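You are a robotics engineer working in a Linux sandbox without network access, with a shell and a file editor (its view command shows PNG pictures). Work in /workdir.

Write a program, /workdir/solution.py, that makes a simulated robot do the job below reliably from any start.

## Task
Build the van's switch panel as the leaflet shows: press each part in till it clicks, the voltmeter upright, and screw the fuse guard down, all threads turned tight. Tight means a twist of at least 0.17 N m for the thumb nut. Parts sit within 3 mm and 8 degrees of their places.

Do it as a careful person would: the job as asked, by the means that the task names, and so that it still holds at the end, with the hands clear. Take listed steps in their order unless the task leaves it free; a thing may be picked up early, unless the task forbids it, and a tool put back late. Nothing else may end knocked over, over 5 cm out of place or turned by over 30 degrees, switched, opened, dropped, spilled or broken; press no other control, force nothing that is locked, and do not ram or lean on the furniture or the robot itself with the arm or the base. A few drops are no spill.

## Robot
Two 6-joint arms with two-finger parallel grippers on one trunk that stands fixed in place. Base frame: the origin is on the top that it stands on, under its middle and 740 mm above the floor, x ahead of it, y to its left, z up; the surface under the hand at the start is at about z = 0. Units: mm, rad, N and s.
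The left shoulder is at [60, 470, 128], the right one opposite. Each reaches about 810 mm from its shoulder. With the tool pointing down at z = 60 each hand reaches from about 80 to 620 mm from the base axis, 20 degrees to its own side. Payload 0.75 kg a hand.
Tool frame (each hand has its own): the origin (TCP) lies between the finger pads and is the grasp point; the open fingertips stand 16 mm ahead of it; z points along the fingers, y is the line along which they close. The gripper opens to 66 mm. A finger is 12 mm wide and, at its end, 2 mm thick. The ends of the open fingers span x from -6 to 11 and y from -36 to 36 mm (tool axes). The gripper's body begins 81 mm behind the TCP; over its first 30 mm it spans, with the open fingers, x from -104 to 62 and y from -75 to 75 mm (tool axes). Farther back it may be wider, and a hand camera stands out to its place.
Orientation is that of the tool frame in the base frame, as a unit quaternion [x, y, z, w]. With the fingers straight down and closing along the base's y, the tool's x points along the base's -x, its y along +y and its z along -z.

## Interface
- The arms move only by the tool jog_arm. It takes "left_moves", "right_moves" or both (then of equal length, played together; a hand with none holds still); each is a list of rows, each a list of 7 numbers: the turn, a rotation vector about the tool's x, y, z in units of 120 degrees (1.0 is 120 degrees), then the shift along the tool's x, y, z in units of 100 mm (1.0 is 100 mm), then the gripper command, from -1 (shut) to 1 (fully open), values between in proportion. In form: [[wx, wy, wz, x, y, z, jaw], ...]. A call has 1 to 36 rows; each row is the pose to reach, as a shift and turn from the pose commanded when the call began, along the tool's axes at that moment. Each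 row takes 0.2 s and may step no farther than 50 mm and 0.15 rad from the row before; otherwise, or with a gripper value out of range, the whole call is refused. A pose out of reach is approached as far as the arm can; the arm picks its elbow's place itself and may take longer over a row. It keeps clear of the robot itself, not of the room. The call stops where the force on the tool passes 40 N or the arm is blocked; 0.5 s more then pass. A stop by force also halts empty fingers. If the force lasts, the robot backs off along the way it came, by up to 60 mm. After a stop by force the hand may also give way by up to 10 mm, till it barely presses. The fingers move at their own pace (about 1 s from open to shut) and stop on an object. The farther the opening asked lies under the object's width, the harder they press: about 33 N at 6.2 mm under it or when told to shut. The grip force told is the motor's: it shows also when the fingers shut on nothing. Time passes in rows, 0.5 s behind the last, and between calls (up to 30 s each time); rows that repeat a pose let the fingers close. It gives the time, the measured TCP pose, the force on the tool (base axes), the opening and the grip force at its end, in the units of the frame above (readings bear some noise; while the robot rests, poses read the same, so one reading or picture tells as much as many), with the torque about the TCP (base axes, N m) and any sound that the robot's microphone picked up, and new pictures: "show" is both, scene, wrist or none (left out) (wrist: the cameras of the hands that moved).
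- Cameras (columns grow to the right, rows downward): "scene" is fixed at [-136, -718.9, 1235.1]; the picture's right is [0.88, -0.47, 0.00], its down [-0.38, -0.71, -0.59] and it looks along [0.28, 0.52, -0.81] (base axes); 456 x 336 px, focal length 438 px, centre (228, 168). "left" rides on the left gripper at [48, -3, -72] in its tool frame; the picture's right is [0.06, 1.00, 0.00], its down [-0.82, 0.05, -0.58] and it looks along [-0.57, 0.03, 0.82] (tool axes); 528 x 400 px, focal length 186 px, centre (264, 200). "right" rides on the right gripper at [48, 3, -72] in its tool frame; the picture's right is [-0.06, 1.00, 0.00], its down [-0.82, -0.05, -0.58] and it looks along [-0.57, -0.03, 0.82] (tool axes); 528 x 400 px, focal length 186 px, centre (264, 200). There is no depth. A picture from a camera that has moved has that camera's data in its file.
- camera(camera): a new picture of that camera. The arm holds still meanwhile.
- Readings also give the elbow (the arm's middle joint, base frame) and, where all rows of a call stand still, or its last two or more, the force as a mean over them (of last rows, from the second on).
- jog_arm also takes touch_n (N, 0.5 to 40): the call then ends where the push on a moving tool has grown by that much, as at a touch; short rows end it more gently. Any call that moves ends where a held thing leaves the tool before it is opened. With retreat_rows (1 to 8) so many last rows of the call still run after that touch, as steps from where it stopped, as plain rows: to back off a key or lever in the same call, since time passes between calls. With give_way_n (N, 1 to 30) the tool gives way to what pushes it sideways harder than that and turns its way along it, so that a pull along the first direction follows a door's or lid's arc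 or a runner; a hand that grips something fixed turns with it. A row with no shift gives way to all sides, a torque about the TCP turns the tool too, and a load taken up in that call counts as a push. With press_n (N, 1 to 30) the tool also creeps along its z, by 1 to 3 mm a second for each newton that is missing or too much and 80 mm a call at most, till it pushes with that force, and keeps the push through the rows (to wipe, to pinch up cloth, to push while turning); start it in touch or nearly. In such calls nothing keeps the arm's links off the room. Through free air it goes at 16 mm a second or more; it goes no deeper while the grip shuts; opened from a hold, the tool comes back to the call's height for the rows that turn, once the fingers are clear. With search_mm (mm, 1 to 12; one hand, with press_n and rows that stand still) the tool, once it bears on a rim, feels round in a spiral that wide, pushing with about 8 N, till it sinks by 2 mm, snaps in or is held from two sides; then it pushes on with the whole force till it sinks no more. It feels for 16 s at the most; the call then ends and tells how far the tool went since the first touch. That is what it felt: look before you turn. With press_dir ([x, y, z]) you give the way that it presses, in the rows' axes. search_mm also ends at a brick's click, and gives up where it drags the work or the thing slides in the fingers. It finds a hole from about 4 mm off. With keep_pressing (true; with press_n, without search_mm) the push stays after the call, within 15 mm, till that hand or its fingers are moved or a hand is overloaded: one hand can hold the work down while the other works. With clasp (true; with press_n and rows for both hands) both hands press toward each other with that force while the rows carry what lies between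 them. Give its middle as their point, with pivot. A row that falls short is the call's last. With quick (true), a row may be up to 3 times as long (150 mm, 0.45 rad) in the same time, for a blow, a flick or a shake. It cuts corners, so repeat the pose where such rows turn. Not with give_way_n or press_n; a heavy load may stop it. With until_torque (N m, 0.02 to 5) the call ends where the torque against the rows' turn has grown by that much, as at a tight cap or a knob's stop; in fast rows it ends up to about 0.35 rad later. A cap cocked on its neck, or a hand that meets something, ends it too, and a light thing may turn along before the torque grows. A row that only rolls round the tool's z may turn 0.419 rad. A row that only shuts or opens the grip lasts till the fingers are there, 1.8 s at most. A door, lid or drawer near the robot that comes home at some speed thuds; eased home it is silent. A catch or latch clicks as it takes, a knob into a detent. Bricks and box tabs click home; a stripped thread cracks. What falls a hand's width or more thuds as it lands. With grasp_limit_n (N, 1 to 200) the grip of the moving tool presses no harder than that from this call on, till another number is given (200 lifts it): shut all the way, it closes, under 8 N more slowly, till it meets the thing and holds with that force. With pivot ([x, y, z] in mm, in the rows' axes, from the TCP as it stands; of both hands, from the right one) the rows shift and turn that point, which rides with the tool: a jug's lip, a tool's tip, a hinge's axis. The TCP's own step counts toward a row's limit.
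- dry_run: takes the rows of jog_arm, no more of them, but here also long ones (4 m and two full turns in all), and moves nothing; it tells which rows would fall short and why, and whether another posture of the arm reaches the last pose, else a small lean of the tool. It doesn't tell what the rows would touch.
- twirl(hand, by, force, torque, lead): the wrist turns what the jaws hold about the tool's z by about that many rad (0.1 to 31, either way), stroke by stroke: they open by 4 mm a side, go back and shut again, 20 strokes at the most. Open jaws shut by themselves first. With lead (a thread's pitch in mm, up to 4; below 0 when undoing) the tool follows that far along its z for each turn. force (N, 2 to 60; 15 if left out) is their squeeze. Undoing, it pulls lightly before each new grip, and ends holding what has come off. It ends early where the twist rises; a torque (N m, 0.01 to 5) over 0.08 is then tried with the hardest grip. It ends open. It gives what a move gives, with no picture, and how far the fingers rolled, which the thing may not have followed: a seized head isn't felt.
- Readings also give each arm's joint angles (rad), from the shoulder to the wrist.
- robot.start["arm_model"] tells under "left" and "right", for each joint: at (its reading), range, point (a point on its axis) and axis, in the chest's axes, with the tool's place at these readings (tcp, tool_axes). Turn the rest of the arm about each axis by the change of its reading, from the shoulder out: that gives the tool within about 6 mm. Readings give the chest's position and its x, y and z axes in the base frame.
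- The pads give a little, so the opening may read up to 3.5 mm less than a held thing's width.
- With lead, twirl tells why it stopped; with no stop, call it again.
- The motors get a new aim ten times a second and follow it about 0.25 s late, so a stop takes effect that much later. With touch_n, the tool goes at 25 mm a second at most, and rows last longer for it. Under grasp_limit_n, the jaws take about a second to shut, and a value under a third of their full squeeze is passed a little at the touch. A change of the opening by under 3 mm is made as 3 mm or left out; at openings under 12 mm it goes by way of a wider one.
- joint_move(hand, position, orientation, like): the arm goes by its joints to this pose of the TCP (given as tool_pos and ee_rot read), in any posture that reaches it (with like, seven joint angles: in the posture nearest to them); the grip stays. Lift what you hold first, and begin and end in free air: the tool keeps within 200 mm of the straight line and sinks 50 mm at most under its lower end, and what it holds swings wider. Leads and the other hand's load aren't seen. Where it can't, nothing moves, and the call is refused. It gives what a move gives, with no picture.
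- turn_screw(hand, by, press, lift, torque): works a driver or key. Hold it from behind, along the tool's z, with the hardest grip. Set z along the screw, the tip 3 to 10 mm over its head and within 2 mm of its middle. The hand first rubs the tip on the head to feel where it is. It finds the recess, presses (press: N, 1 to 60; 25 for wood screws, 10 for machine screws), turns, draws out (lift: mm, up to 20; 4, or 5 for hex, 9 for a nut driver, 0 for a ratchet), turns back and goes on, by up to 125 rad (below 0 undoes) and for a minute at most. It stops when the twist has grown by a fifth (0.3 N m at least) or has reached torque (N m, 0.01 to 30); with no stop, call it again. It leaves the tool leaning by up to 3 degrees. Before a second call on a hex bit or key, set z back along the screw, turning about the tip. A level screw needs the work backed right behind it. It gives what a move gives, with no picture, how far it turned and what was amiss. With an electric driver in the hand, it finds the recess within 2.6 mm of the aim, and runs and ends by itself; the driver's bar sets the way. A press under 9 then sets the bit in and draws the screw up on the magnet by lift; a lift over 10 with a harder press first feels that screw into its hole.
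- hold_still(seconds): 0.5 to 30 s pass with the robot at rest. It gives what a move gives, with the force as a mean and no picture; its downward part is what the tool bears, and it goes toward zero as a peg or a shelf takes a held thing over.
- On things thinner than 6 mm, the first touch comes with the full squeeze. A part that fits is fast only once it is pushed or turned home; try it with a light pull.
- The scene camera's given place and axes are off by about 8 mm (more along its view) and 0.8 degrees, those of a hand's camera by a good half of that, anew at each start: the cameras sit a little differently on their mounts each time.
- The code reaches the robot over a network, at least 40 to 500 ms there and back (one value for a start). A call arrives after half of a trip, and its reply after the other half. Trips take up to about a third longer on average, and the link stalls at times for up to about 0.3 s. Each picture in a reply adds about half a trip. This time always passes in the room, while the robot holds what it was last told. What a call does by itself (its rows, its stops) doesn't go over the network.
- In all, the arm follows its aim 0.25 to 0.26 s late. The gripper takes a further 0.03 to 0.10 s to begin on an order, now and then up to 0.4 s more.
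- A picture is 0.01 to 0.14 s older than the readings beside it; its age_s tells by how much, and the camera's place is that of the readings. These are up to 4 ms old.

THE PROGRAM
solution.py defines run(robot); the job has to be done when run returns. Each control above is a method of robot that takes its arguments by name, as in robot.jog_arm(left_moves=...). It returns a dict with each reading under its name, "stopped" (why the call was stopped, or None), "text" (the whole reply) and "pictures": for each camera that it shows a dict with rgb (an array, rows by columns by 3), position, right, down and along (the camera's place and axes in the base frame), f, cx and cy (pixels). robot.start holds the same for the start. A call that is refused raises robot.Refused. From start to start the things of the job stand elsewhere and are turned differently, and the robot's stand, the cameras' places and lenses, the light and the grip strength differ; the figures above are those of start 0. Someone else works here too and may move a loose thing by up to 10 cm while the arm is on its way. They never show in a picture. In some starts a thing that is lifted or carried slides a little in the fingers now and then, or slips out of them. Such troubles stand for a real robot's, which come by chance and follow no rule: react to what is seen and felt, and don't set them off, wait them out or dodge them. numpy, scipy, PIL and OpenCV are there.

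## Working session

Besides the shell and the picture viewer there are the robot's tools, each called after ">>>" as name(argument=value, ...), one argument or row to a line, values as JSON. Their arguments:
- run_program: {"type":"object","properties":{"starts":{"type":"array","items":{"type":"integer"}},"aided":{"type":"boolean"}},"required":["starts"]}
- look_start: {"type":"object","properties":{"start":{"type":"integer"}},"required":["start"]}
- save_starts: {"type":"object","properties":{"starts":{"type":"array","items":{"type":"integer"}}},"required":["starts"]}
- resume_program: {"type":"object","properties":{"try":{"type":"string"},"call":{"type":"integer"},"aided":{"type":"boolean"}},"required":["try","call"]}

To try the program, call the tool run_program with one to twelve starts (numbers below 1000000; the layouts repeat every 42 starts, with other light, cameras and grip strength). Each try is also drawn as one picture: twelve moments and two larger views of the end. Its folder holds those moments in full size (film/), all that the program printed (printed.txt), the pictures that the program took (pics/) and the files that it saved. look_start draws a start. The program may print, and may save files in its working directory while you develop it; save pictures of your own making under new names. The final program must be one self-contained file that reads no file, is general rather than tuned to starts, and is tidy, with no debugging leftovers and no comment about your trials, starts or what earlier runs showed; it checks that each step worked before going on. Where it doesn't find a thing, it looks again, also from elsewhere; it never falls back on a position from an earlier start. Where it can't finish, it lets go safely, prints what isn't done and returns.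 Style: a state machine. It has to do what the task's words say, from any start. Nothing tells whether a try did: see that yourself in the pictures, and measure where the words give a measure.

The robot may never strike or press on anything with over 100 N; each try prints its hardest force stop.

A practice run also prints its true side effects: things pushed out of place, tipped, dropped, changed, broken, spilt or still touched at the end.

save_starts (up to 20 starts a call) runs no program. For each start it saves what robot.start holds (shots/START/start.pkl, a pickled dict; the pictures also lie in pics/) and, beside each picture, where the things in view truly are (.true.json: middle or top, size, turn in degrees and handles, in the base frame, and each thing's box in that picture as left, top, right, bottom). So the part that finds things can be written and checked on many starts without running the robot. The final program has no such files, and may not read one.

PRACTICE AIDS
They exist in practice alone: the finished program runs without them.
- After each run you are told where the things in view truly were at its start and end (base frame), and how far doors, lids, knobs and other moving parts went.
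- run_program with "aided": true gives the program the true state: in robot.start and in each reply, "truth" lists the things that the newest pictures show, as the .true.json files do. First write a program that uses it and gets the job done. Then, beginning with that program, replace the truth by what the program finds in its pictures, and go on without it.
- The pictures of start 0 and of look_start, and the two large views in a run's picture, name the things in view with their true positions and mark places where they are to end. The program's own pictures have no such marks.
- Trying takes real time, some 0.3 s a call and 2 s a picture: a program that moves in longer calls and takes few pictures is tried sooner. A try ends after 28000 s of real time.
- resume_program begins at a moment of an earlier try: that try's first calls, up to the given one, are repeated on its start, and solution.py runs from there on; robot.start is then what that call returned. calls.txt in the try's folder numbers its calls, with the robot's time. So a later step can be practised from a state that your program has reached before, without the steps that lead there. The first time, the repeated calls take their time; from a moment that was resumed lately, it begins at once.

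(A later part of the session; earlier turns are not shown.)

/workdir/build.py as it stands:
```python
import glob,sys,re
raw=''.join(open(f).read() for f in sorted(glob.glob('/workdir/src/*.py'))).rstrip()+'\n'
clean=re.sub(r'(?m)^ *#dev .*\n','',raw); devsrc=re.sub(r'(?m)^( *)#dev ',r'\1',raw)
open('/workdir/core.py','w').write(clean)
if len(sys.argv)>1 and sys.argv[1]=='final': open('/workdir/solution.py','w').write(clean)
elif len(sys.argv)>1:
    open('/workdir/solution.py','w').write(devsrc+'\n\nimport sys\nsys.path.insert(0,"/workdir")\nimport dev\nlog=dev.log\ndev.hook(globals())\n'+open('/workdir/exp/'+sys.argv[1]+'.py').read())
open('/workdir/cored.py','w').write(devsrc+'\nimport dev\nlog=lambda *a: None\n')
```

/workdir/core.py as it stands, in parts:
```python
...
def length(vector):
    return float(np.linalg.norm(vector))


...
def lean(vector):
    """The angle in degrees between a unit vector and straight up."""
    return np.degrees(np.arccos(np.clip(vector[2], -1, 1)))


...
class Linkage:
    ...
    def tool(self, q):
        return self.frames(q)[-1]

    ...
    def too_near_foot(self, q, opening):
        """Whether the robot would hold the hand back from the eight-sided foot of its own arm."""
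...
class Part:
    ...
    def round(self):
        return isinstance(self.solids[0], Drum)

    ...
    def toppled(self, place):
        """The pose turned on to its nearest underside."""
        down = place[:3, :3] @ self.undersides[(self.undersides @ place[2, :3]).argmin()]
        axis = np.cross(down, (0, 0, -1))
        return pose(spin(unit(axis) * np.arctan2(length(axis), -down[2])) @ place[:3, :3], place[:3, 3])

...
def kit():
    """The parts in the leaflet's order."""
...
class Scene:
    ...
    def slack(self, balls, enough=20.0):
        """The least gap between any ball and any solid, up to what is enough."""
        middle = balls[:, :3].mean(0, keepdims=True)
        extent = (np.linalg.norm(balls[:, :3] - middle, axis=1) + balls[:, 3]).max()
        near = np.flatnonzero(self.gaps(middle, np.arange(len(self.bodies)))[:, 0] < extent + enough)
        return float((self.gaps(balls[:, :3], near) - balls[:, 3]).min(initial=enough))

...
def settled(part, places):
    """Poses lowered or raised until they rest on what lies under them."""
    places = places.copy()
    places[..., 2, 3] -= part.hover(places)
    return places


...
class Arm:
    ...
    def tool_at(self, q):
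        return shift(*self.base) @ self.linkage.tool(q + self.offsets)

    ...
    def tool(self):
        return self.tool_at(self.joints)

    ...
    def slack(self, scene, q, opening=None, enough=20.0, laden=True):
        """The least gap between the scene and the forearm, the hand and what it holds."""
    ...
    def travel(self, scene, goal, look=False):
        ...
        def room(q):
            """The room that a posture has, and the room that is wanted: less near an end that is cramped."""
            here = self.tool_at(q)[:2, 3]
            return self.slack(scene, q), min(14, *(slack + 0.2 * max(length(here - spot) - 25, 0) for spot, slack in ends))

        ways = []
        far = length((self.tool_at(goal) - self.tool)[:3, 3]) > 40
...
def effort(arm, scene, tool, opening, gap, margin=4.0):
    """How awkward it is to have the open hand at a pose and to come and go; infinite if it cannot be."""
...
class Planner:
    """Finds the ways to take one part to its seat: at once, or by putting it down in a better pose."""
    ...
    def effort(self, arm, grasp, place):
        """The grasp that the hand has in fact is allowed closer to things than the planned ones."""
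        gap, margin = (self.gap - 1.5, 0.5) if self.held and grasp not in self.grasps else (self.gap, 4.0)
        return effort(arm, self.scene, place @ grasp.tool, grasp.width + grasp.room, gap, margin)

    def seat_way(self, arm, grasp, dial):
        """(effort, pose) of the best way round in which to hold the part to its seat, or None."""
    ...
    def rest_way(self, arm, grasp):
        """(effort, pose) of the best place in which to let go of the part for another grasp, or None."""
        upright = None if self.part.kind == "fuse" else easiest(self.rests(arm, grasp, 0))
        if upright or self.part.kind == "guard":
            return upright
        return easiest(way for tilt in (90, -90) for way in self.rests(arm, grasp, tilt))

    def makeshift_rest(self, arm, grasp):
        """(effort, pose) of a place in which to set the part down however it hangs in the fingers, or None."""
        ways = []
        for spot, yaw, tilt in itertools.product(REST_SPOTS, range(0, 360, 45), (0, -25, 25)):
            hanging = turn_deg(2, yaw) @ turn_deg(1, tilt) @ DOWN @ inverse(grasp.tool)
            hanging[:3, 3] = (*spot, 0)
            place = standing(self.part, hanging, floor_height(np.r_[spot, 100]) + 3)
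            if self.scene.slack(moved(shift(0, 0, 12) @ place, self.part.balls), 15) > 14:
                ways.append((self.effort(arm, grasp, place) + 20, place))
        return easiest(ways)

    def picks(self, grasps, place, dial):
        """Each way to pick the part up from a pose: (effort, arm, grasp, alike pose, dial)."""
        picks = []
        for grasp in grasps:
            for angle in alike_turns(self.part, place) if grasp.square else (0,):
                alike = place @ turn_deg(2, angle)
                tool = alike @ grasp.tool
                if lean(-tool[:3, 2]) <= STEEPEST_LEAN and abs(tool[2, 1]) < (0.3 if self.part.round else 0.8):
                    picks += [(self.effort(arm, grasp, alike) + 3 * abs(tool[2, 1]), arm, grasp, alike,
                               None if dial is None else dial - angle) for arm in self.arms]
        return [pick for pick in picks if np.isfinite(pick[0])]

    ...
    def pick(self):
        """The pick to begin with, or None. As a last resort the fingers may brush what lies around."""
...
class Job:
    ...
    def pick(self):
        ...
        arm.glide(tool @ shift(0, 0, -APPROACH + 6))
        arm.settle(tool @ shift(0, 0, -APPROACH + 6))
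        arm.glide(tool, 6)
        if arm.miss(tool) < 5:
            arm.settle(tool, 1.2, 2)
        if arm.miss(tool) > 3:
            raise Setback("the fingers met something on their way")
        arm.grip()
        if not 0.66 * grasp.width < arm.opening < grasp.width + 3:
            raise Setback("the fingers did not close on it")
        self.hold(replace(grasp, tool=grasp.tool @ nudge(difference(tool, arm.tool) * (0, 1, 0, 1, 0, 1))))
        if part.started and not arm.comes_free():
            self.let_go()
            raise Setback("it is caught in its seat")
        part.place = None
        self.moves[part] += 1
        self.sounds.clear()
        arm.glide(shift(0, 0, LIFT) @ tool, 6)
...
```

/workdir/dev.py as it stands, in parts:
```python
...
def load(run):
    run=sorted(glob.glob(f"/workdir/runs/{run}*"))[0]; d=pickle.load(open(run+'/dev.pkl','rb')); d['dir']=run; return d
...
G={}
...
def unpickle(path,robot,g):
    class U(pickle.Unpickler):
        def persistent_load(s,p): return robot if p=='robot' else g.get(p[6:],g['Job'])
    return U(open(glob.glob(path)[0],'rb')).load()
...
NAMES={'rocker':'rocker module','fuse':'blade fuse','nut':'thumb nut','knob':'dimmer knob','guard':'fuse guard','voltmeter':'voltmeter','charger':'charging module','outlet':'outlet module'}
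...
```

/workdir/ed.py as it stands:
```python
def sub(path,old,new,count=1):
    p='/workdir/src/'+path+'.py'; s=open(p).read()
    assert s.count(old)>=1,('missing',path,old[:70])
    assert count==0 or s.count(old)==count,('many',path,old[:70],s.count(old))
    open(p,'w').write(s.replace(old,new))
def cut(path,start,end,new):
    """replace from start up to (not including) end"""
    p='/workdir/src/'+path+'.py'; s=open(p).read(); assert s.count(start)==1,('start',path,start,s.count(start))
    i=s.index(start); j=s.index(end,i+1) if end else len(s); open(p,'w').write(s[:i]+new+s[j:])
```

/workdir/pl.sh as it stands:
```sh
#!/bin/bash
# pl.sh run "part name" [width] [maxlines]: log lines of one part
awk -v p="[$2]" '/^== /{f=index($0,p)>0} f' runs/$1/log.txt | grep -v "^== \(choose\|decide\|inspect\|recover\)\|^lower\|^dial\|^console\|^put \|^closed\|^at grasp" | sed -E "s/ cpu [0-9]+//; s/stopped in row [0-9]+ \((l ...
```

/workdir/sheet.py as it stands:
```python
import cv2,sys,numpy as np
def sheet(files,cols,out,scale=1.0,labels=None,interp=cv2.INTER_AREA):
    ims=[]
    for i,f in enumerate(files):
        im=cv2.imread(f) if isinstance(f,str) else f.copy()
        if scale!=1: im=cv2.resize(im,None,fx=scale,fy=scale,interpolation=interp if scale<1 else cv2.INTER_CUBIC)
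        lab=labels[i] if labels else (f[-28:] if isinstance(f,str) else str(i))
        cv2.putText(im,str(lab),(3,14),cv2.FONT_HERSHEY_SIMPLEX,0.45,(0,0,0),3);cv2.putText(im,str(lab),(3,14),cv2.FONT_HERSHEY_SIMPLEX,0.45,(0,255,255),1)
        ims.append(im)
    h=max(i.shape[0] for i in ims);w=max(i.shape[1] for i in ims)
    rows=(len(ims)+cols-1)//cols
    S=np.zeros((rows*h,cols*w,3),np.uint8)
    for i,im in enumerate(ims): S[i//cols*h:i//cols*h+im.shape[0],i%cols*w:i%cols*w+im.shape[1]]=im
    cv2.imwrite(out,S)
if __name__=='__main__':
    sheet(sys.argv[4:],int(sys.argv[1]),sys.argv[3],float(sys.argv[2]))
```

```bash
cd /workdir; cp -r src src_v11; grep -l CRASH runs/047*/log.txt; cat endpics.py fusepics.py; ./pl.sh 047_start172 "blue fuse" 200 140
```

```text
"""for unaided runs: the last picture before the guard is let go + last scene frame"""
import sys,glob,json,os,numpy as np,cv2
from sheet import sheet
ims=[];names=[]
for r in sorted(glob.glob('runs/'+sys.argv[1]+'*')):
    P=sorted(glob.glob(r+'/pics/*.json'),key=lambda f:int(os.path.basename(f).split('_')[0]))
    f=sorted(glob.glob(r+'/film/*.png'))[-1]; im=cv2.imread(f); h,w=im.shape[:2]
    ims.append(cv2.resize(im[int(.2*h):int(.62*h),int(.25*w):int(.72*w)],None,fx=1.5,fy=1.5,interpolation=cv2.INTER_CUBIC)); names.append(r[5:])
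sheet(ims,4,'view/a.png',1,names)
"""for unaided runs: the hand picture taken when the guard has been let go"""
import sys,glob,json,os,numpy as np,cv2
from sheet import sheet
ims=[];names=[]
for r in [r for a in sys.argv[1:] for r in sorted(glob.glob('runs/'+a+'*'))]:
    P=sorted(glob.glob(r+'/pics/*.json'),key=lambda f:int(os.path.basename(f).split('_')[0])); J=[json.load(open(f)) for f in P]
    ok=[i for i,j in enumerate(J) if abs(j['position'][0]-294)<60 and 130<j['position'][2]<200 and abs(j['along'][1])>.45 and abs(j['right'][0])>.85 and abs(j['position'][1])<200 and i>.75*len(J)]
    pairs=[i for i in ok if i+1 in ok and abs(J[i]['position'][1]-J[i+1]['position'][1])<12 and -8<J[i+1]['position'][2]-J[i]['position'][2]<18]
    i=(pairs or ok or [-1])[-1]+bool(pairs); im=cv2.imread(P[i][:-4]+'png')[0:320,150:380]
    ims.append(cv2.resize(im,None,fx=1.5,fy=1.5,interpolation=cv2.INTER_CUBIC)); names.append(r[9:]+' '+os.path.basename(P[i])[:-5])
sheet(ims,5,'view/a.png',1,names)
== locate 744 t 1875.6 view 152
close v152 q 0.73 [-149.6 437.7 5.8] [0.0 1.3 -0.2] 114 truth [-150. 438. 6.] yaw -179.0 tilt 114
== pick 748 t 1894.0 view 155
plan 21.9 left tilt 136 lean 38 False 6
pre v155 q 0.58 [-149.7 437.9 5.8] [-0.0 0.2 0.0] truth [-150. 438. 6.] yaw -179.0 tilt 114
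SETBACK the fingers did not close on it
== locate 763 t 1923.2 view 156
SHORT left hand out of rea row 13 (row 13: the arm would meet the robot's body; short by 3.0 mm and 0.157 rad) [0.0 0.2 -0.0 -0.0 0.0 1.1]
SETBACK the left arm fell short of its aim
== locate 770 t 1937.0 view 156
SHORT left hand out of rea row 10 (row 10: the arm would meet the robot's body; short by 0.0 mm and 0.052 rad) [0.0 0.0 -0.0 0.0 -0. 1.4]
SETBACK the left arm fell short of its aim
== locate 779 t 1958.4 view 158
close v158 q 0.62 [-147.9 439.4 9.5] [1.7 1.4 3.7] 178 truth [-148. 439. 10.] yaw 133.0 tilt 180
== pick 783 t 1976.5 view 161
plan 21.1 left tilt 141 lean 38 False 6
pre v161 q 0.67 [-148. 439.4 9.6] [-0.0 0.0 0.0] truth [-148. 439. 10.] yaw 133.0 tilt 180
hand v162 q 0.25 [-146. 437.5 38.8] [0. 0. -0. 0.0 0.2 0.] 4.2 truth [-146. 438. 39.] yaw 136.0 tilt 180
decide 20.0 [-112. -60. 25.43] 0.0
== put_down 796 t 2001.0 view 163
hand v163 q 0.51 [-112.8 -61.1 46.1] [0. 0. -0. -0.0 -0.1 -0.0] 4.2 truth [-113. -61. 46.] yaw -180.0 tilt 142
== locate 803 t 2019.5 view 164
close v164 q 0.53 [-102.6 -60.4 19.1] [7.9 0.0 0.6] 177 truth [-103. -61. 19.] yaw -180.0 tilt 180
== pick 809 t 2049.8 view 167
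plan 20.0 right tilt 180 lean 0 False 6
pre v167 q 0.62 [-102.8 -60.6 18.6] [-0.4 -0.2 0.0] truth [-103. -61. 19.] yaw -180.0 tilt 180
SETBACK the fingers did not close on it
== locate 822 t 2079.8 view 168
close v168 q 0.55 [-100.9 -58.8 18.5] [1.8 1.7 -0.0] 176 truth [-101. -59. 19.] yaw -165.0 tilt 180
== pick 827 t 2100.9 view 171
plan 20.0 left tilt 180 lean 0 False 6
pre v171 q 0.59 [-101.4 -59.1 18.5] [-0.3 -0.0 0.0] truth [-101. -59. 19.] yaw -165.0 tilt 180
SETBACK the fingers did not close on it
== locate 841 t 2145.6 view 172
close v172 q 0.54 [-99.2 -59.4 19.] [2.2 -0.3 0.5] 179 truth [-99. -60. 19.] yaw 164.0 tilt 180
== pick 848 t 2181.7 view 175
plan 20.0 right tilt 180 lean 0 False 6
pre v175 q 0.53 [-99.2 -59.3 18.5] [0.0 0.1 0.] truth [-99. -60. 19.] yaw 164.0 tilt 180
SETBACK the fingers did not close on it
== locate 867 t 2230.4 view 176
close v176 q 0.58 [-99.6 -61.5 19.1] [-0.4 -2.1 0.5] 179 truth [-100. -62. 19.] yaw 179.0 tilt 180
== pick 872 t 2253.3 view 179
plan 20.2 left tilt 160 lean 20 False 6
pre v179 q 0.70 [-99.8 -61.5 18.6] [-0.1 -0.0 0.0] truth [-100. -62. 19.] yaw 179.0 tilt 180
SETBACK the fingers did not close on it
== locate 891 t 2308.5 view 180
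close v180 q 0.55 [-99.5 -59.4 18.8] [0.2 2.1 0.2] 179 truth [-100. -60. 19.] yaw 166.0 tilt 180
== pick 898 t 2344.4 view 183
plan 20.2 left tilt 160 lean 20 False 6
pre v183 q 0.70 [-99.5 -59.6 18.6] [-0.0 -0.1 0.1] truth [-100. -60. 19.] yaw 166.0 tilt 180
SETBACK the fingers did not close on it
== locate 919 t 2405.3 view 184
close v184 q 0.55 [-97.9 -62.8 19.] [1.6 -3.1 0.3] 178 truth [-98. -63. 19.] yaw 136.0 tilt 180
== pick 926 t 2441.1 view 187
plan 9.5 right tilt 150 lean 30 True 10.0
pre v187 q 0.62 [-97.9 -62.5 18.4] [0.0 0.4 -0.1] truth [-98. -63. 19.] yaw 136.0 tilt 180
hand v188 q 0.55 [-98.6 -63.3 46.6] [-0. 0. -0. -0.0 -0.1 0.] 17.8 truth [-98. -64. 47.] yaw 136.0 tilt 180
decide 7.8 [-50. -290. 12.43] 53.9
== put_down 940 t 2470.7 view 189
hand v189 q -0.47 [-49.5 -291.2 29.8] [-0. 0. -0. -0.2 2.8 0.0] 17.8 truth [-49. -292. 33.] yaw -150.0 tilt 96
== locate 949 t 2501.9 view 190
close v190 q 0.73 [-50.5 -291.6 11.] [-0.2 0.1 -0.4] 93 truth [-50. -292. 12.] yaw -151.0 tilt 90
== pick 954 t 2523.8 view 193
plan 2.9 right tilt 37 lean 53 True 10.0
pre v193 q 0.68 [-51.3 -291.6 11.] [-0.8 0.0 -0.4] truth [-50. -292. 12.] yaw -151.0 tilt 90
hand v194 q 0.57 [-49.2 -293.1 39.9] [0. 0. 0. 0.0 -0.1 0.0] 17.8 truth [-48. -293. 41.] yaw -152.0 tilt 89
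decide 1.0 [-46. -9. 55.7] 36.89040832112189
== insert 967 t 2548.3 view 195
hand v195 q 0.28 [-42.8 -11.1 66.3] [-0. 0. 0. -0.1 -2.8 0.3] 17.8 truth [-44. -12. 65.] yaw -90.0 tilt 3
SETBACK it has shifted in the fingers
hand v196 q 0.34 [-43.2 -11.2 99.2] [-0. -0. -0. 0.0 0.9 -0.1] 17.8 truth [-43. -11. 98.] yaw -90.0 tilt 3
decide 7.3 [-112. -240. 11.45] 53.1
== put_down 976 t 2568.5 view 197
hand v197 q 0.41 [-112.3 -239.9 32.7] [-0. -0. -0. -0.0 0.1 -0.0] 17.8 truth [-110. -242. 33.] yaw 60.0 tilt 89
== locate 984 t 2595.2 view 198
close v198 q 0.77 [-109.9 -244.4 11.3] [2.4 -2.0 -0.1] 91 truth [-110. -244. 12.] yaw 60.0 tilt 90
== pick 989 t 2619.0 view 201
plan 2.9 right tilt 37 lean 53 True 10.0
pre v201 q 0.70 [-109.3 -244.1 11.5] [0.6 0.2 0.1] truth [-110. -244. 12.] yaw 60.0 tilt 90
hand v202 q 0.52 [-111.1 -243.3 39.4] [0. -0. -0. -0.0 -0.0 0.0] 17.8 truth [-111. -243. 40.] yaw 59.0 tilt 90
decide 1.0 [-46. -9. 55.7] 37.61516816987203
== insert 1005 t 2652.1 view 203
hand v203 q 0.42 [-44.6 -9.4 68.4] [-0. -0. -0. -0.1 -1.9 0.2] 17.8 truth [-45. -10. 68.] yaw -90.0 tilt 3
seat v204 q 0.57 [-45.9 -8.5 61.2] [0.0 0.0 0.0 0.5 -0.0 5.4] truth [-46. -8. 59.] yaw -90.0 tilt 1
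== press 1023 t 2687.2 view 205
push 0.0 [1.08 2.0 8.9] [0.1 0.7] [0. 0.] [-0.6 0.6 -0.8] []
push 4.0 [0.6 1.77 6.0] [0.1 0.5] [0. -0.2] [-0.2 1. 0.4] []
push 4.0 [-0.57 0.5 3.6] [0.1 0.5] [0. -0.3] [-1. 0.1 6.] []
push 4.0 [0.69 0.7 3.4] [0.1 0.5] [0. -0.3] [-0.1 0.2 12.9] []
push 8.0 [-0.05 0.7 3.5] [0.0 0.2] [0. -0.3] [-1.1 0.3 12.] []
push 12.0 [-0.55 0.6 3.4] [0. 0.] [0. -0.3] [-0.4 1.6 16.7] []
push 16.0 [-0.51 0.8 3.4] [0. 0.] [0. -0.3] [-2.2 -4. 19.6] []
push 20.0 [-0.48 0.8 3.5] [0. 0.] [0. -0.3] [0.5 -1.6 24.1] []
push 22.0 [-0.47 0.9 3.3] [0. 0.] [0. -0.3] [-1.7 1.1 26.5] []
push 24.0 [-0.48 1.2 3.3] [0. 0.] [0. -0.3] [-2.2 -2.7 29.9] []
push 26.0 [-0.57 0.9 3.2] [0. 0.] [0. -0.5] [0.2 3. 29.5] []
push 28.0 [-0.48 0.7 3.3] [0. 0.] [0. -0.5] [-2.6 -3.8 29.4] []
push 30.0 [-0.46 0.7 3.1] [0. 0.] [0. -0.5] [-1.5 -2.6 35.2] []
SETBACK the right arm was stopped: the force on the tool passed its limit at 47 N (the readings are from after the stop)
== locate 1047 t 2725.4 view 205
close v205 q 0.56 [-45.5 -8.8 55.7] [0.3 -0.3 -5.4] 0 truth [-46. -9. 56.] yaw -90.0 tilt 0
== press 1051 t 2744.0 view 208
push 0.0 [0.26 -0.3 4.6] [0.5 0.5] [0. 0.] [-0.3 1.1 0.2] ['snap']
push 0.0 [0.05 -0.9 0.7] [0.5 0.5] [0. 0.] [-1. -2.9 1.1] ['snap']
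push 0.0 [0.41 -0.1 0.6] [0.5 0.5] [0. 0.3] [0.3 -1.3 5.1] ['snap']
== done 1064 t 2766.8 view 208
```

```bash
cd /workdir && cat > endtruth.py <<'E'
"""aided runs: last truth of every seat"""
import sys,glob,pickle,numpy as np
from core import kit
import dev
for f in sorted(glob.glob(f'runs/{sys.argv[1]}*/dev.pkl')):
    d=pickle.load(open(f,'rb')); out=[]
    O=[np.array([*t['centre'][:2],0]) for v in d['views'] for t in v['truth'] or [] if t['name']=='switch console'][-1]
    for p in kit():
        nm=dev.NAMES.get(p.kind,dev.NAMES.get(p.name))
        c=[(np.array(t['centre'])-O-p.seat[:3,3],t) for v in d['views'] for t in v['truth'] or [] if t['name']==nm and np.linalg.norm((t['centre']-O-p.seat[:3,3])[:2])<8]
        out.append('-' if not c else f"{c[-1][0][2]:+.0f}/{c[-1][1]['tilt']}")
    print(f[5:-8],O[:2],' '.join(out))
E
python3 endtruth.py 047; ./pl.sh 047_start187 "left nut" 200 30 | head -60; ./pl.sh 047_start176 "right nut" 200 60 | head -70
```

```text
047_start169 [339. -20.] +0/0 +0/0 +0/0 +0/0 -0/0 -0/0 -0/0 +1/0 +0/0 +0/0 +1/0 +0/0 +0/0 +0/0 +0/0
047_start172 [340.  29.] +0/0 +0/0 +0/0 +0/0 -0/0 -0/0 -0/0 +1/0 +0/0 +0/0 +0/0 +0/0 +0/0 +0/0 +0/0
047_start175 [339. -21.] +0/0 +0/0 +0/0 +0/0 -0/0 -0/0 -0/0 +1/0 +1/0 +0/0 +0/0 +0/0 +0/0 +0/0 +0/0
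047_start176 [339. -20.] +0/0 +0/0 +0/0 +0/1 -0/0 -0/0 -0/0 +1/0 +0/0 +0/0 +0/0 +0/0 +0/0 +0/0 +0/0
047_start180 [339. -21.] +0/0 +0/0 +0/0 +0/0 -0/0 -0/0 -0/0 +1/0 +0/0 +0/0 +0/1 +0/0 +0/0 +1/0 +0/0
047_start187 [339. -21.] +0/0 +0/0 +0/0 +0/0 -0/0 -0/0 -0/0 +1/0 +0/0 +0/0 +0/0 +0/0 +0/0 +1/0 +0/0
047_start192 [340. -20.] +0/0 +0/0 +0/0 +0/0 -0/0 -0/0 -0/0 +1/0 +0/0 +0/0 +0/0 +0/0 +0/0 +0/0 +0/0
047_start201 [339. -21.] +0/0 +0/0 +0/0 +0/0 -0/0 -0/0 -0/0 +1/0 +0/0 +0/0 +0/0 +0/0 +0/0 +0/0 +0/0
047_start203 [339. -21.] +0/0 +0/0 +0/0 +0/0 -0/0 -0/0 -0/0 +1/0 +0/0 +0/0 +0/0 +0/0 +0/0 +0/0 +0/0
047_start206 [340. -20.] +0/0 +0/0 +0/0 +0/0 -0/0 -0/0 -0/0 +1/0 +0/0 +0/0 +1/0 +0/0 +0/0 +0/0 +0/0
== locate 911 t 2135.4 view 176
close v176 q 0.70 [130.8 -326. 17.6] [0.4 0.2 1.5] 7 truth [129. -327. 16.] yaw 169.0 tilt 0
== pick 915 t 2159.6 view 179
plan 3.0 right tilt 0 lean 7 True 10.0
pre v179 q 0.69 [131.2 -325.9 17.7] [0.4 0.0 0.0] truth [129. -327. 16.] yaw 169.0 tilt 0
hand v180 q 0.59 [128.7 -327.7 45.6] [-0. -0. 0. -0.1 0.0 0.] 23.8 truth [127. -328. 44.] yaw 169.0 tilt 0
decide 3.0 [-112. 0. 15.5] 0.015661149145811668
== put_down 930 t 2184.1 view 181
hand v181 q 0.64 [-110.6 -0. 35.9] [0. -0. 0. 0.0 0.2 0.1] 23.8 truth [-110. 0. 37.] yaw 120.0 tilt 6
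== locate 939 t 2216.4 view 182
close v182 q 0.61 [-112.2 -0.4 15.9] [-0.7 0.0 0.3] 3 truth [-112. 0. 16.] yaw 120.0 tilt 0
== pick 944 t 2238.0 view 185
plan 0.0 left tilt 0 lean 0 True 10.0
pre v185 q 0.58 [-112.4 0.6 15.6] [-0.2 0.9 0.1] truth [-112. 0. 16.] yaw 120.0 tilt 0
hand v186 q 0.73 [-112.8 -0.9 44.4] [0. 0. 0. -0.0 -0.1 -0.0] 23.4 truth [-112. -2. 44.] yaw 117.0 tilt 0
decide 0.0 [-46. 140. 77.] 0.050419204698625694
== insert 959 t 2266.7 view 187
hand v187 q 0.63 [-47.1 141.9 86.1] [-0.0 -0. 0. -0.0 0.6 -2.5] 23.4 truth [-47. 141. 88.] yaw -123.0 tilt 1
== screw 963 t 2278.3 view 188
turned [0.13 -0.0 3.6] [-2.3 3.4 2.7] 0.0
pull [0.1 -0.59 2.3] [0.3 -2.6 -9.7]
SETBACK the thread has not taken it
pull [-0. -0.41 0.8] [1.1 -2.1 -7.9]
== locate 984 t 2314.3 view 188
close v188 q 0.66 [-46.4 139.9 82.5] [-0.1 0.4 0.3] 1 truth [-47. 140. 83.] yaw -80.0 tilt 0
== tighten 989 t 2334.0 view 191
stroke None 0.04 -2.7 [1.6 -0.9 0.2] [-0.2 -0.3 -0.4] []
stroke None 0.06 -2.7 [-1.2 2.0 -0.8] [-0.9 0. -0.4] []
stroke None 0.05 -2.7 [-0.6 1.9 -3.2] [-1.3 0.6 1.1] []
stroke None 0.04 -2.7 [2.1 -1.2 1.4] [0.6 -1.2 -0.2] []
== locate 964 t 2283.8 view 171
close v171 q 0.80 [-157.4 -418.4 8.2] [-0.2 -1.1 -1.8] 26 truth [-159. -418. 9.] yaw 38.0 tilt 24
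== pick 969 t 2306.4 view 174
plan 5.0 right tilt 46 lean 20 False 6
pre v174 q 0.79 [-157.1 -418.4 7.8] [0.3 0.0 -0.2] truth [-159. -418. 9.] yaw 38.0 tilt 24
hand v175 q 0.73 [-157. -419.1 38.5] [0. -0. 0. -0.1 0.0 0.0] 23.7 truth [-159. -418. 39.] yaw 38.0 tilt 24
decide 4.1 [-112. -240. 15.5] 46.202774518613396
== put_down 980 t 2330.4 view 176
hand v176 q 0.72 [-112.2 -240.3 36.5] [0. 0. -0. -0.0 0.0 0.0] 23.7 truth [-113. -239. 38.] yaw 176.0 tilt 1
== locate 988 t 2353.2 view 177
close v177 q 0.81 [-111.9 -241.9 15.3] [-0.0 0.1 -0.1] 2 truth [-113. -241. 16.] yaw 177.0 tilt 0
== pick 992 t 2374.3 view 180
plan 0.0 right tilt 0 lean 0 True 10.0
pre v180 q 0.59 [-111.9 -241.6 15.7] [0.0 0.2 0.2] truth [-113. -241. 16.] yaw 177.0 tilt 0
hand v181 q 0.75 [-111.9 -241.2 45.9] [0. 0. -0. 0.0 -0.1 -0.0] 23.9 truth [-113. -240. 46.] yaw 177.0 tilt 1
decide 0.0 [-46. -41. 77.] 0.24527943537759594
== insert 1001 t 2394.2 view 182
hand v182 q 0.62 [-44.9 -41.3 90.9] [-0. 0. -0. -0.0 -0.0 -0.0] 23.9 truth [-45. -41. 91.] yaw -118.0 tilt 0
== screw 1004 t 2401.4 view 183
turned [-0.12 1.2 5.3] [1.9 3. 1.2] 0.0
pull [-0.01 -0.1 0.1] [0.8 -0.4 -11.1]
== tighten 1016 t 2426.2 view 183
stroke None 0.07 2.7 [0.0 2.2 -0.0] [-0.5 -2.3 -0.4] []
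stroke None 0.05 2.7 [0.1 2.7 -0.6] [-1. 0. 0.5] []
stroke None 0.05 2.7 [-0.4 -0.6 -2.6] [0.7 1.5 5.6] []
stroke None 0.03 2.7 [-0.8 -0.7 -0.5] [2.4 2.5 0.1] []
stroke None 0.05 2.7 [-0.5 0.8 -1.0] [-0.2 -0.9 -0.9] []
stroke the torque grew by the amount asked -0.29 2.4 [-1.0 3.0 0.4] [-1.5 0.7 0.7] []
SETBACK the right arm was stopped: the held thing left the tool
== locate 1102 t 2601.9 view 183
close v183 q 0.73 [-47.1 -41.1 77.1] [-1.0 -0.1 -5.3] 0 truth [-47. -41. 78.] yaw -128.0 tilt 0
== tighten 1106 t 2620.3 view 186
stroke the torque grew by the amount asked -0.21 -2.7 [0.6 0.1 0.6] [-0.1 -0.9 -2.] []
wrench [0.28 0.3] [2.1 2.3 2.5] 23.4
tight v186 q 0.31 [-46. -41. 77.] truth [-47. -41. 77.] yaw -131.0 tilt 0
== done 1133 t 2667.7 view 187
```

```bash
cd /workdir && grep -h -i -c crack runs/04[1357]*/log.txt | sort | uniq -c; grep -h SETBACK runs/04[157]*/log.txt runs/029*/log.txt | sed 's/stopped in row [0-9]*//; s/at [0-9]* N//; s/left\|right/L/g' | cut -c1-110 | sort | uniq -c | sort -rn; cat runs/042*/printed.txt | sed 's/stopped in row [0-9]*//' | cut -c1-120 | sort | uniq -c | sort -rn
```

```text
     38 0
     52 SETBACK it did not click home
     36 SETBACK the L arm was stopped:  (L hand): the force on the tool passed its limit  (the readings are from after
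     32 SETBACK the L arm fell short of its aim
     31 SETBACK there is no way to grip it
     20 SETBACK it did not find its way in
     18 SETBACK the L arm was stopped:  (L hand): the held thing L the tool; the commanded pose is now the measured on
     18 SETBACK it is not where it was seen
     11 SETBACK it does not lie as it did
      9 SETBACK the fingers did not close on it
      8 SETBACK it has shifted in the fingers
      3 SETBACK the thread has not taken it
      2 SETBACK the fingers met something on their way
      2 SETBACK it found no way there; nothing moved
      1 SETBACK the L arm was stopped:  (L hand): the arm was blocked; the commanded pose is now the measured one
      1 SETBACK the L arm does not reach there
     10 The panel is built.
      4 right nut: the right arm was stopped:  (right hand): the held thing left the tool; the commanded pose is now the measure
      3 orange fuse: the fingers did not close on it
      2 orange fuse: the left arm was stopped:  (left hand): the held thing left the tool; the commanded pose is now the measure
      2 guard: it is not where it was seen
      2 blue fuse: it did not click home
      1 yellow rocker: it has shifted in the fingers
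      1 red rocker: it is not where it was seen
      1 red rocker: it has shifted in the fingers
      1 red fuse: it did not click home
      1 orange fuse: it is not where it was seen
      1 orange fuse: it does not lie as it did
      1 left nut: the thread has not taken it
      1 left nut: the left arm was stopped:  (left hand): the held thing left the tool; the commanded pose is now the measured o
      1 green rocker: the right arm does not reach there
      1 green rocker: the fingers met something on their way
      1 brown fuse: it is not where it was seen
      1 brown fuse: it does not lie as it did
      1 brown fuse: it did not click home
      1 blue rocker: it does not lie as it did
      1 blue fuse: the right arm was stopped:  (right hand): the held thing left the tool; the commanded pose is now the measure
```

```bash
cd /workdir && grep -H -B3 -E "SETBACK (it has left|.*held thing left)" runs/04[157]*/log.txt runs/029*/log.txt | cut -c1-200 | head -80; grep -h "^wrench" runs/047*/log.txt runs/045*/log.txt | cut -c1-110 | head -70
```

```text
runs/041_start102/log.txt-stroke None 0.04 -2.73 [ 0.75  0.39 -0.81] [1.7 1.1 2.3] []
runs/041_start102/log.txt-stroke stopped in row 27 (left hand): the torque grew by the amount asked; the commanded pose is now the measured one -0.23 -2.17 [1.49 0.66 0.54] [ 0.1 -0.9 -0.5] []
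runs/041_start102/log.txt-wrench [ 0.14  0.19  0.24  0.2   0.28  0.27  0.02  0.02  0.03  0.1   0.21 -0.04] [-0.1 -6.1  1.7] 15.5
runs/041_start102/log.txt:SETBACK the left arm was stopped: stopped in row 1 (left hand): the held thing left the tool; the commanded pose is now the measured one
--
runs/041_start107/log.txt-stroke None 0.07 2.74 [-0.18 -0.59  0.09] [ 1.3  2.5 -2.9] []
runs/041_start107/log.txt-stroke None 0.07 2.73 [-0.44  0.58 -1.03] [-1.8 -2.9 -0.3] []
runs/041_start107/log.txt-stroke stopped in row 27 (right hand): the torque grew by the amount asked; the commanded pose is now the measured one -0.19 2.29 [-0.55 -1.33 -0.73] [-0.2  0.2  2.1] []
runs/041_start107/log.txt:SETBACK the right arm was stopped: stopped in row 1 (right hand): the held thing left the tool; the commanded pose is now the measured one
--
runs/041_start93/log.txt-stroke None 0.05 -2.73 [ 2.12 -0.83  1.89] [-0.6  0.5 -0.6] []
runs/041_start93/log.txt-stroke stopped in row 27 (left hand): the torque grew by the amount asked; the commanded pose is now the measured one -0.26 -2.22 [-1.75  0.87 -1.09] [ 0.5 -0.2  2.3] []
runs/041_start93/log.txt-wrench [0.25 0.05 0.09 0.2  0.22 0.23 0.27 0.27 0.05 0.02 0.01 0.13] [-3.6  0.6 -0.6] 22.0
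runs/041_start93/log.txt:SETBACK the left arm was stopped: stopped in row 1 (left hand): the held thing left the tool; the commanded pose is now the measured one
--
runs/041_start95/log.txt-pre v210 q 0.79 [-157.2  -57.8   10.9] [-0.21  0.05  0.14] truth [-157.  -59.   11.] yaw 147.0 tilt 43
runs/041_start95/log.txt-at grasp 0.9 [0.06 0.34 0.67] [-0.4  0.9  0.2]
runs/041_start95/log.txt-closed 23.6 25 [ 0.12  0.24 -0.22]
runs/041_start95/log.txt:SETBACK the right arm was stopped: stopped in row 6 (right hand): the held thing left the tool; the commanded pose is now the measured one
--
runs/041_start98/log.txt-hand v92 q 0.54 [ 46.1 323.6  47.4] [ 0.01 -0.04 -0.04  0.2  -0.73  1.19] 42.5 truth [ 47. 323.  49.] yaw -137.0 tilt 84
runs/041_start98/log.txt-decide 1.1 [33.9 -9.  48. ] 38.34033375593203
runs/041_start98/log.txt-== insert [red rocker] call 280 t 793.5 cpu 91 view 93
runs/041_start98/log.txt:SETBACK the left arm was stopped: stopped in row 5 (left hand): the held thing left the tool; the commanded pose is now the measured one
--
runs/041_start99/log.txt-stroke None 0.06 -2.73 [ 2.91 -1.64  2.43] [ 1.3 -2.9 -2. ] []
runs/041_start99/log.txt-stroke None 0.04 -2.73 [ 0.05  0.45 -1.25] [ 0.9 -1.4  0. ] []
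runs/041_start99/log.txt-stroke stopped in row 28 (left hand): the torque grew by the amount asked; the commanded pose is now the measured one -0.22 -2.49 [ 0.52  0.63 -0.28] [ 1.4 -0.5 -0.2] []
runs/041_start99/log.txt:SETBACK the left arm was stopped: stopped in row 1 (left hand): the held thing left the tool; the commanded pose is now the measured one
--
runs/045_start129/log.txt-pre v162 q 0.75 [ 43.5 427.    9.8] [-0.14  0.01  0.07] truth [ 46. 427.  12.] yaw 88.0 tilt 90
runs/045_start129/log.txt-at grasp 1.2 [ 0.27 -0.67 -0.93] [-0.2  0.9  0.7]
runs/045_start129/log.txt-closed 18.0 19.606937571728658 [-0.33 -1.22 -1.68]
runs/045_start129/log.txt:SETBACK the left arm was stopped: stopped in row 7 (left hand): the held thing left the tool; the commanded pose is now the measured one
--
runs/045_start134/log.txt-stroke None 0.04 2.73 [-0.3  -0.37 -1.17] [ 1.3  1.6 -0.2] []
runs/045_start134/log.txt-stroke None 0.03 2.75 [-0.11  0.42 -0.33] [-2.6 -1.7  0.3] []
runs/045_start134/log.txt-stroke stopped in row 26 (right hand): the torque grew by the amount asked; the commanded pose is now the measured one -0.24 2.14 [-1.28  0.26 -1.12] [-0.7  0.   1.4] []
runs/045_start134/log.txt:SETBACK the right arm was stopped: stopped in row 1 (right hand): the held thing left the tool; the commanded pose is now the measured one
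--
runs/045_start136/log.txt-stroke None 0.04 2.73 [-0.76 -1.15 -0.75] [ 0.   1.8 -1. ] []
runs/045_start136/log.txt-stroke None 0.04 2.73 [-0.25  2.35 -1.22] [-1.2 -1.3 -0.1] []
runs/045_start136/log.txt-stroke stopped in row 27 (right hand): the torque grew by the amount asked; the commanded pose is now the measured one -0.34 2.24 [-0.93  0.51 -1.96] [1.2 0.6 0. ] []
runs/045_start136/log.txt:SETBACK the right arm was stopped: stopped in row 1 (right hand): the held thing left the tool; the commanded pose is now the measured one
--
runs/045_start152/log.txt-hand v145 q 0.66 [103.3 357.4  39.5] [-0.    0.    0.   -0.07 -0.05  0.08] 18.0 truth [106. 357.  40.] yaw -117.0 tilt 90
runs/045_start152/log.txt-decide 5.9 [-112.      0.     11.45] 0.2992996742955318
runs/045_start152/log.txt-== put_down [brown fuse] call 702 t 1619.4 cpu 201 view 146
runs/045_start152/log.txt:SETBACK the left arm was stopped: stopped in row 17 (left hand): the held thing left the tool; the commanded pose is now the measured one
--
runs/047_start176/log.txt-stroke None 0.03 2.75 [-0.88 -0.72 -0.59] [2.4 2.5 0.1] []
runs/047_start176/log.txt-stroke None 0.05 2.75 [-0.54  0.8  -1.05] [-0.2 -0.9 -0.9] []
runs/047_start176/log.txt-stroke stopped in row 28 (right hand): the torque grew by the amount asked; the commanded pose is now the measured one -0.29 2.42 [-1.09  3.02  0.45] [-1.5  0.7  0.7] []
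runs/047_start176/log.txt:SETBACK the right arm was stopped: stopped in row 1 (right hand): the held thing left the tool; the commanded pose is now the measured one
--
runs/047_start203/log.txt-stroke None 0.04 2.74 [-0.33 -0.41 -0.47] [ 0.   3.3 -1.8] []
runs/047_start203/log.txt-stroke None 0.04 2.73 [0.03 2.31 0.82] [-0.1  0.1 -3.9] []
runs/047_start203/log.txt-stroke stopped in row 27 (right hand): the torque grew by the amount asked; the commanded pose is now the measured one -0.3 2.21 [-0.84 -1.03 -0.67] [ 0.6 -0.7  0.4] []
runs/047_start203/log.txt:SETBACK the right arm was stopped: stopped in row 1 (right hand): the held thing left the tool; the commanded pose is now the measured one
--
runs/029_start46/log.txt-hand v160 q -0.14 [-149.   436.4   36.5] [-0.    0.   -0.    0.26  0.15 -0.18] 22.7 truth [-149.  436.   37.] yaw -179.0 tilt 115
runs/029_start46/log.txt-decide 8.6 [-50.   225.    13.37] 47.963949084601815
runs/029_start46/log.txt-== put_down [blue fuse] call 804 t 1717.3 cpu 205 view 161
runs/029_start46/log.txt:SETBACK the left arm was stopped: stopped in row 15 (left hand): the held thing left the tool; the commanded pose is now the measured one
--
runs/029_start47/log.txt-pre v192 q 0.76 [-113.8   -0.2   15.8] [-0.68  0.12  0.3 ] truth [-113.    1.   16.] yaw 105.0 tilt 0
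runs/029_start47/log.txt-at grasp 1.4 [-0.18  0.03 -1.36] [ 0.3 -0.3  1.2]
runs/029_start47/log.txt-closed 23.8 25 [-0.47 -0.01 -1.54]
runs/029_start47/log.txt:SETBACK the left arm was stopped: stopped in row 6 (left hand): the held thing left the tool; the commanded pose is now the measured one
--
runs/029_start47/log.txt-stroke None 0.05 2.74 [-0.37  1.84  0.52] [-1.6 -3.2  0.2] []
runs/029_start47/log.txt-stroke None 0.06 2.73 [-0.48 -0.01 -0.38] [ 2.5  2.7 -0.3] []
runs/029_start47/log.txt-stroke stopped in row 27 (right hand): the torque grew by the amount asked; the commanded pose is now the measured one -0.33 2.09 [-0.86  0.78 -0.78] [0.3 1.1 1.3] []
runs/029_start47/log.txt:SETBACK the right arm was stopped: stopped in row 1 (right hand): the held thing left the tool; the commanded pose is now the measured one
--
runs/029_start62/log.txt-pre v116 q 0.70 [-131.5 -457.7   15.2] [-0.79  0.61 -1.22] truth [-128. -459.   16.] yaw 40.0 tilt 81
runs/029_start62/log.txt-at grasp 0.8 [-0.5   0.27 -0.33] [ 0.1 -0.7  0.9]
runs/029_start62/log.txt-closed 34.2 35.6 [-0.67  1.03 -0.36]
runs/029_start62/log.txt:SETBACK the right arm was stopped: stopped in row 7 (right hand): the held thing left the tool; the commanded pose is now the measured one
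--
wrench [0.19 0.14 0.13 0.15 0.21 0.3  0.35] [0.7 1.  0.7] 23.7
wrench [0.08 0.08 0.13 0.19 0.23 0.22 0.22 0.21 0.03 0.08 0.12 0.21] [ 2.3  0.1 -0.1] 22.1
wrench [0.18 0.04 0.08 0.14 0.21 0.28 0.38] [1.1 0.6 0.8] 23.5
wrench [0.24 0.22 0.12 0.16 0.09 0.24 0.27 0.35] [ 1.3 -2.1  0.4] 23.4
wrench [0.1  0.17 0.26 0.36] [ 2.4  4.5 -0.7] 23.4
wrench [0.14 0.2  0.23 0.21 0.27 0.25 0.29 0.25 0.34 0.36] [-1.4  0.9 -0.4] 23.2
wrench [0.19 0.24 0.25 0.32 0.32] [ 0.3 -4.4  0. ] 23.9
wrench [0.16 0.06 0.22 0.27 0.36] [-0.8 -1.   3.6] 23.4
wrench [0.28 0.34] [2.1 2.3 2.5] 23.4
wrench [0.22 0.24 0.27 0.36] [-2.4 -0.2  0.9] 23.4
wrench [0.13 0.21 0.22 0.26 0.31 0.35] [1.5 2.  0.1] 23.6
wrench [0.25 0.3  0.31] [ 1.2 -1.7  2.6] 23.1
wrench [0.28 0.22 0.23 0.14 0.11 0.1  0.18 0.28 0.35] [-0.9  1.9 -1.2] 23.5
wrench [-0.    0.09  0.24  0.33  0.36] [ 2.1 -4.4 -0.6] 23.3
wrench [0.15 0.   0.09 0.1  0.16 0.2  0.24 0.28 0.26 0.11 0.1  0.05] [3.9 2.7 0.4] 23.0
wrench [0.17 0.14 0.09 0.03 0.15 0.2  0.28 0.34] [ 1.   2.7 -0.7] 23.3
wrench [0.13 0.2  0.24 0.3  0.19 0.19 0.15 0.09 0.11 0.27 0.32 0.38] [-0.1 -2.8  0.3] 23.2
wrench [0.2  0.26 0.3  0.35] [3.  0.4 2.8] 23.2
wrench [0.18 0.08 0.19 0.27 0.32 0.35] [-0.1 -1.1  0.2] 23.3
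wrench [0.01 0.19 0.2  0.27 0.26 0.32 0.37] [ 0.9 -1.6  0. ] 23.1
wrench [0.21 0.22 0.13 0.1  0.17 0.17 0.25 0.26 0.35] [-0.3 -1.3  0.2] 23.4
wrench [0.23 0.34 0.36] [2.8 3.  0. ] 23.4
wrench [0.27 0.17 0.17 0.04 0.09 0.17 0.18 0.23 0.22 0.26 0.01 0.03] [-2.1 -0.2 -0.3] 22.8
wrench [0.31 0.3 ] [ 3.7 -6.6  0. ] 23.8
wrench [0.1  0.06 0.11 0.14 0.26 0.34 0.32] [ 2.2 -1.1  1.4] 23.6
wrench [0.19 0.23 0.26 0.31 0.32] [ 0.2 -0.1 -0.3] 23.3
wrench [0.19 0.25 0.23 0.26 0.29 0.32] [ 1.2 -1.   4.6] 23.5
wrench [0.27 0.23 0.19 0.06 0.16 0.24 0.27 0.32 0.29] [-2.   0.9  0.4] 23.2
wrench [0.15 0.12 0.18 0.28 0.34] [ 0.3 -3.  -0.4] 23.2
wrench [0.06 0.1  0.2  0.23 0.28 0.33] [-0.2 -1.7  1.7] 23.2
wrench [0.29 0.22 0.18 0.17 0.09 0.18 0.29 0.35] [1.2 1.  0.1] 23.4
wrench [0.16 0.27 0.32 0.37] [-0.6 -1.8 -0.3] 23.6
wrench [0.19 0.26 0.31 0.3 ] [1.8 2.  5.6] 24.0
wrench [0.19 0.17 0.09 0.08 0.22 0.29 0.35] [ 0.5 -2.8  0.4] 23.5
wrench [ 0.17 -0.02  0.04  0.12  0.15  0.16  0.17  0.26  0.25  0.07  0.14  0.1 ] [ 3.3 -0.3  0.4] 22.6
wrench [0.19 0.12 0.13 0.08 0.15 0.23 0.29 0.32] [-0.6 -0.8  0.1] 23.5
wrench [0.27 0.3  0.33] [-1.4  1.   0. ] 23.2
wrench [0.15 0.26 0.24 0.27 0.3  0.36] [ 1.1  0.4 -2.7] 23.2
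```

```bash
cd /workdir && cat > /tmp/e2.py <<'E'
from ed import *
sub('j_job','''        if not 0.66 * grasp.width < arm.opening < grasp.width + 3:
''','''        if not (0.66 * grasp.width if grasp.square else 3) < arm.opening < grasp.width + 3:
''')
sub('h_plan','''                    picks += [(self.effort(arm, grasp, alike) + 3 * abs(tool[2, 1]), arm, grasp, alike,
                               None if dial is None else dial - angle) for arm in self.arms]
''','''                    unsteady = 3 * abs(tool[2, 1]) + grasp.width / 10 * (not grasp.square)
                    picks += [(self.effort(arm, grasp, alike) + unsteady, arm, grasp, alike,
                               None if dial is None else dial - angle) for arm in self.arms]
''')
sub('f_arm','''            here = self.tool_at(q)[:2, 3]
            return self.slack(scene, q), min(14, *(slack + 0.2 * max(length(here - spot) - 25, 0) for spot, slack in ends))
''','''            here = self.tool_at(q)[:2, 3]
            wanted = min(14, *(slack + 0.2 * max(length(here - spot) - 25, 0) for spot, slack in ends))
            return self.slack(scene, q, enough=3 if self.linkage.too_near_foot(q, self.opening) else 20), wanted
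''')
E
python3 /tmp/e2.py && python3 build.py full && cat > t101.py <<'E'
import os; os.environ['OMP_NUM_THREADS']='1'
import core; from core import *
import dev,pickle,re,glob,time
g=vars(core); dev.G['_g']=g
class R: pass
for run,calls in (('047_start172',(748,783,809,827,872,926)),('047_start176',(969,)),('045_start145',(100,))):
  for c in calls:
    d=dev.unpickle(f'/workdir/runs/{run}/m/{c}.pkl',R(),g); job=d['job']; part=job.part; t=time.time()
    cost,arm,grasp,place,_=Planner(job.arms,job.bench,part).pick(); T=place@grasp.tool
    print(run,c,round(cost,1),arm.name,'tilt',round(grasp.tilt),'lean',round(lean(-T[:3,2])),grasp.square,round(grasp.width,1),round(time.time()-t,1))
E
python3 t101.py
```

```text
047_start172 748 24.4 left tilt 136 lean 38 False 25.0 0.8
047_start172 783 21.7 left tilt 141 lean 38 False 6.0 1.3
047_start172 809 20.5 right tilt 180 lean 0 False 4.9 6.8
047_start172 827 20.5 right tilt 180 lean 0 False 5.2 6.9
047_start172 872 20.8 left tilt 160 lean 20 False 5.6 6.9
047_start172 926 9.5 right tilt 150 lean 30 True 18.9 4.3
047_start176 969 7.5 right tilt 46 lean 20 False 25.0 5.9
045_start145 100 9.1 left tilt 36 lean 38 False 47.7 11.0
```

```bash
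cd /workdir && cat > /tmp/e3.py <<'E'
from ed import *
sub('h_plan','''        """(effort, pose) of a place in which to set the part down however it hangs in the fingers, or None."""''',
'''        """(effort, pose) of a place in which to set the part down however it hangs in the fingers, or None.

        Places away from the console are preferred, as the hand can lean any way there.
        """''')
sub('h_plan','''ways.append((self.effort(arm, grasp, place) + 20, place))''','''ways.append((self.effort(arm, grasp, place) + 20 + 2 * (abs(spot[1]) < 250), place))''')
E
python3 /tmp/e3.py && python3 build.py full && cat > t102.py <<'E'
import os; os.environ['OMP_NUM_THREADS']='1'
import core; from core import *
import dev,pickle,re,glob,time
g=vars(core); dev.G['_g']=g
class R: pass
for run,c in (('047_start172',783),('047_start172',809)):
    d=dev.unpickle(f'/workdir/runs/{run}/m/{c}.pkl',R(),g); job=d['job']; part=job.part
    for i in range(4):
        P=Planner(job.arms,job.bench,part); cost,arm,grasp,place,_=P.pick(); T=place@grasp.tool
        print(run,c,round(cost,1),arm.name,'tilt',round(grasp.tilt),'lean',round(lean(-T[:3,2])),grasp.square,round(grasp.width,1),end=' ')
        P=Planner(job.arms,job.bench,part,True)
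        if P.seat_way(arm,grasp,None): print('seat'); break
        w=P.rest_way(arm,grasp) or P.makeshift_rest(arm,grasp); part.place=settled(part,part.toppled(w[1])); print('->',part.place[:3,3].round(),round(lean(place[:3,2])),round(lean(part.place[:3,2])))
E
python3 t102.py
```

```text
047_start172 783 21.7 left tilt 141 lean 38 False 6.0 -> [-50. 290.  19.] 178 180
047_start172 783 9.0 left tilt 150 lean 30 True 18.9 -> [-50. 225.  11.] 180 90
047_start172 783 2.9 left tilt 37 lean 53 True 18.9 seat
047_start172 809 20.5 right tilt 180 lean 0 False 4.9 -> [ -50. -290.   18.] 180 180
047_start172 809 9.0 right tilt 135 lean 45 True 18.9 -> [-112. -240.   11.] 180 90
047_start172 809 2.9 right tilt 37 lean 53 True 18.9 seat
```

```bash
cd /workdir; python3 build.py final && wc -l solution.py && sed -n 1,92p solution.py; grep -n -i -E "dev\b|log\(|open\(|pickle|truth|trial|run [0-9]|start [0-9]" solution.py | head; awk 'length>125' solution.py | wc -l; python3 -m pyflakes solution.py 2>&1 | head; python3 - <<'E'
import ast,re
s=open('/workdir/solution.py').read(); t=ast.parse(s)
names=[n.name for n in ast.walk(t) if isinstance(n,(ast.FunctionDef,ast.ClassDef))]
names+=[x.id for n in t.body if isinstance(n,ast.Assign) for tg in n.targets for x in ast.walk(tg) if isinstance(x,ast.Name)]
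names+=[(a.asname or a.name) for n in t.body if isinstance(n,(ast.Import,ast.ImportFrom)) for a in n.names]
print('unused',[n for n in set(names) if len(re.findall(r'\b'+n+r'\b',s))<2])
E
```

```text
2554 solution.py
"""Builds the van's switch panel with two arms and their hand cameras.

All places are in the bench frame: its origin lies on the bench under the middle of the
console, x points away from the robot, y to its left, z up. Each arm learns where it stands in
that frame, and how far its joints and its camera are off, by looking at the console.
Lengths are in mm, angles in rad unless a name or a call says degrees.
"""
import copy
import itertools
from collections import Counter
from dataclasses import dataclass, field, replace
from functools import cache, cached_property

import cv2
import numpy as np
from scipy.linalg import block_diag
from scipy.ndimage import gaussian_filter1d
from scipy.optimize import least_squares
from scipy.spatial import ConvexHull
from scipy.spatial.transform import Rotation


class Setback(Exception):
    """A step did not work out; the state machine decides what to do next."""


# ----------------------------------------------------------------------------------------------
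# Poses, as 4 x 4 matrices
# ----------------------------------------------------------------------------------------------

def pose(axes=np.eye(3), place=(0, 0, 0)):
    result = np.eye(4)
    result[:3, :3] = axes
    result[:3, 3] = place
    return result


def shift(x, y, z):
    return pose(place=(x, y, z))


def spin(vector):
    return cv2.Rodrigues(np.array(vector, float))[0]


def spin_vector(axes):
    return Rotation.from_matrix(axes[:3, :3]).as_rotvec()


def turn(axis, angle):
    """The pose that is turned by an angle about the coordinate axis 0, 1 or 2."""
    result = np.eye(4)
    i, j = (axis + 1) % 3, (axis + 2) % 3
    result[i, i] = result[j, j] = np.cos(angle)
    result[j, i] = np.sin(angle)
    result[i, j] = -result[j, i]
    return result


def turn_deg(axis, degrees):
    return turn(axis, np.radians(degrees))


def nudge(step):
    """The pose of a rotation vector followed by a shift."""
    return pose(spin(step[:3]), step[3:6])


def difference(start, end):
    """The step that nudges one pose into another, in the axes of the first."""
    step = inverse(start) @ end
    return np.r_[spin_vector(step), step[:3, 3]]


def inverse(frame):
    return pose(frame[:3, :3].T, -frame[:3, :3].T @ frame[:3, 3])


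def carry(frame, points):
    return np.asarray(points) @ frame[:3, :3].T + frame[:3, 3]


def unit(vectors):
    vectors = np.asarray(vectors, float)
    return vectors / np.maximum(np.linalg.norm(vectors, axis=-1, keepdims=True), 1e-12)


def length(vector):
    return float(np.linalg.norm(vector))


def wrap(angle, period=2 * np.pi):
798:        table.append(np.log(density.ravel() * 4e5 + np.exp(-EVIDENCE)))
848:        ratios = np.log((wanted + 1) / (seen + 1))
6
python3.13: No module named pyflakes
unused []
```

```bash
cd /workdir && rm -rf src_v11 && cp -r src src_v11 && cp solution.py final_v11.py; md5sum solution.py; free -m
```

```text
26a72fc85930633571c479de80d02145  solution.py
               total        used        free      shared  buff/cache   available
Mem:            3984         349        3676          13         166        3635
Swap:              0           0           0
```

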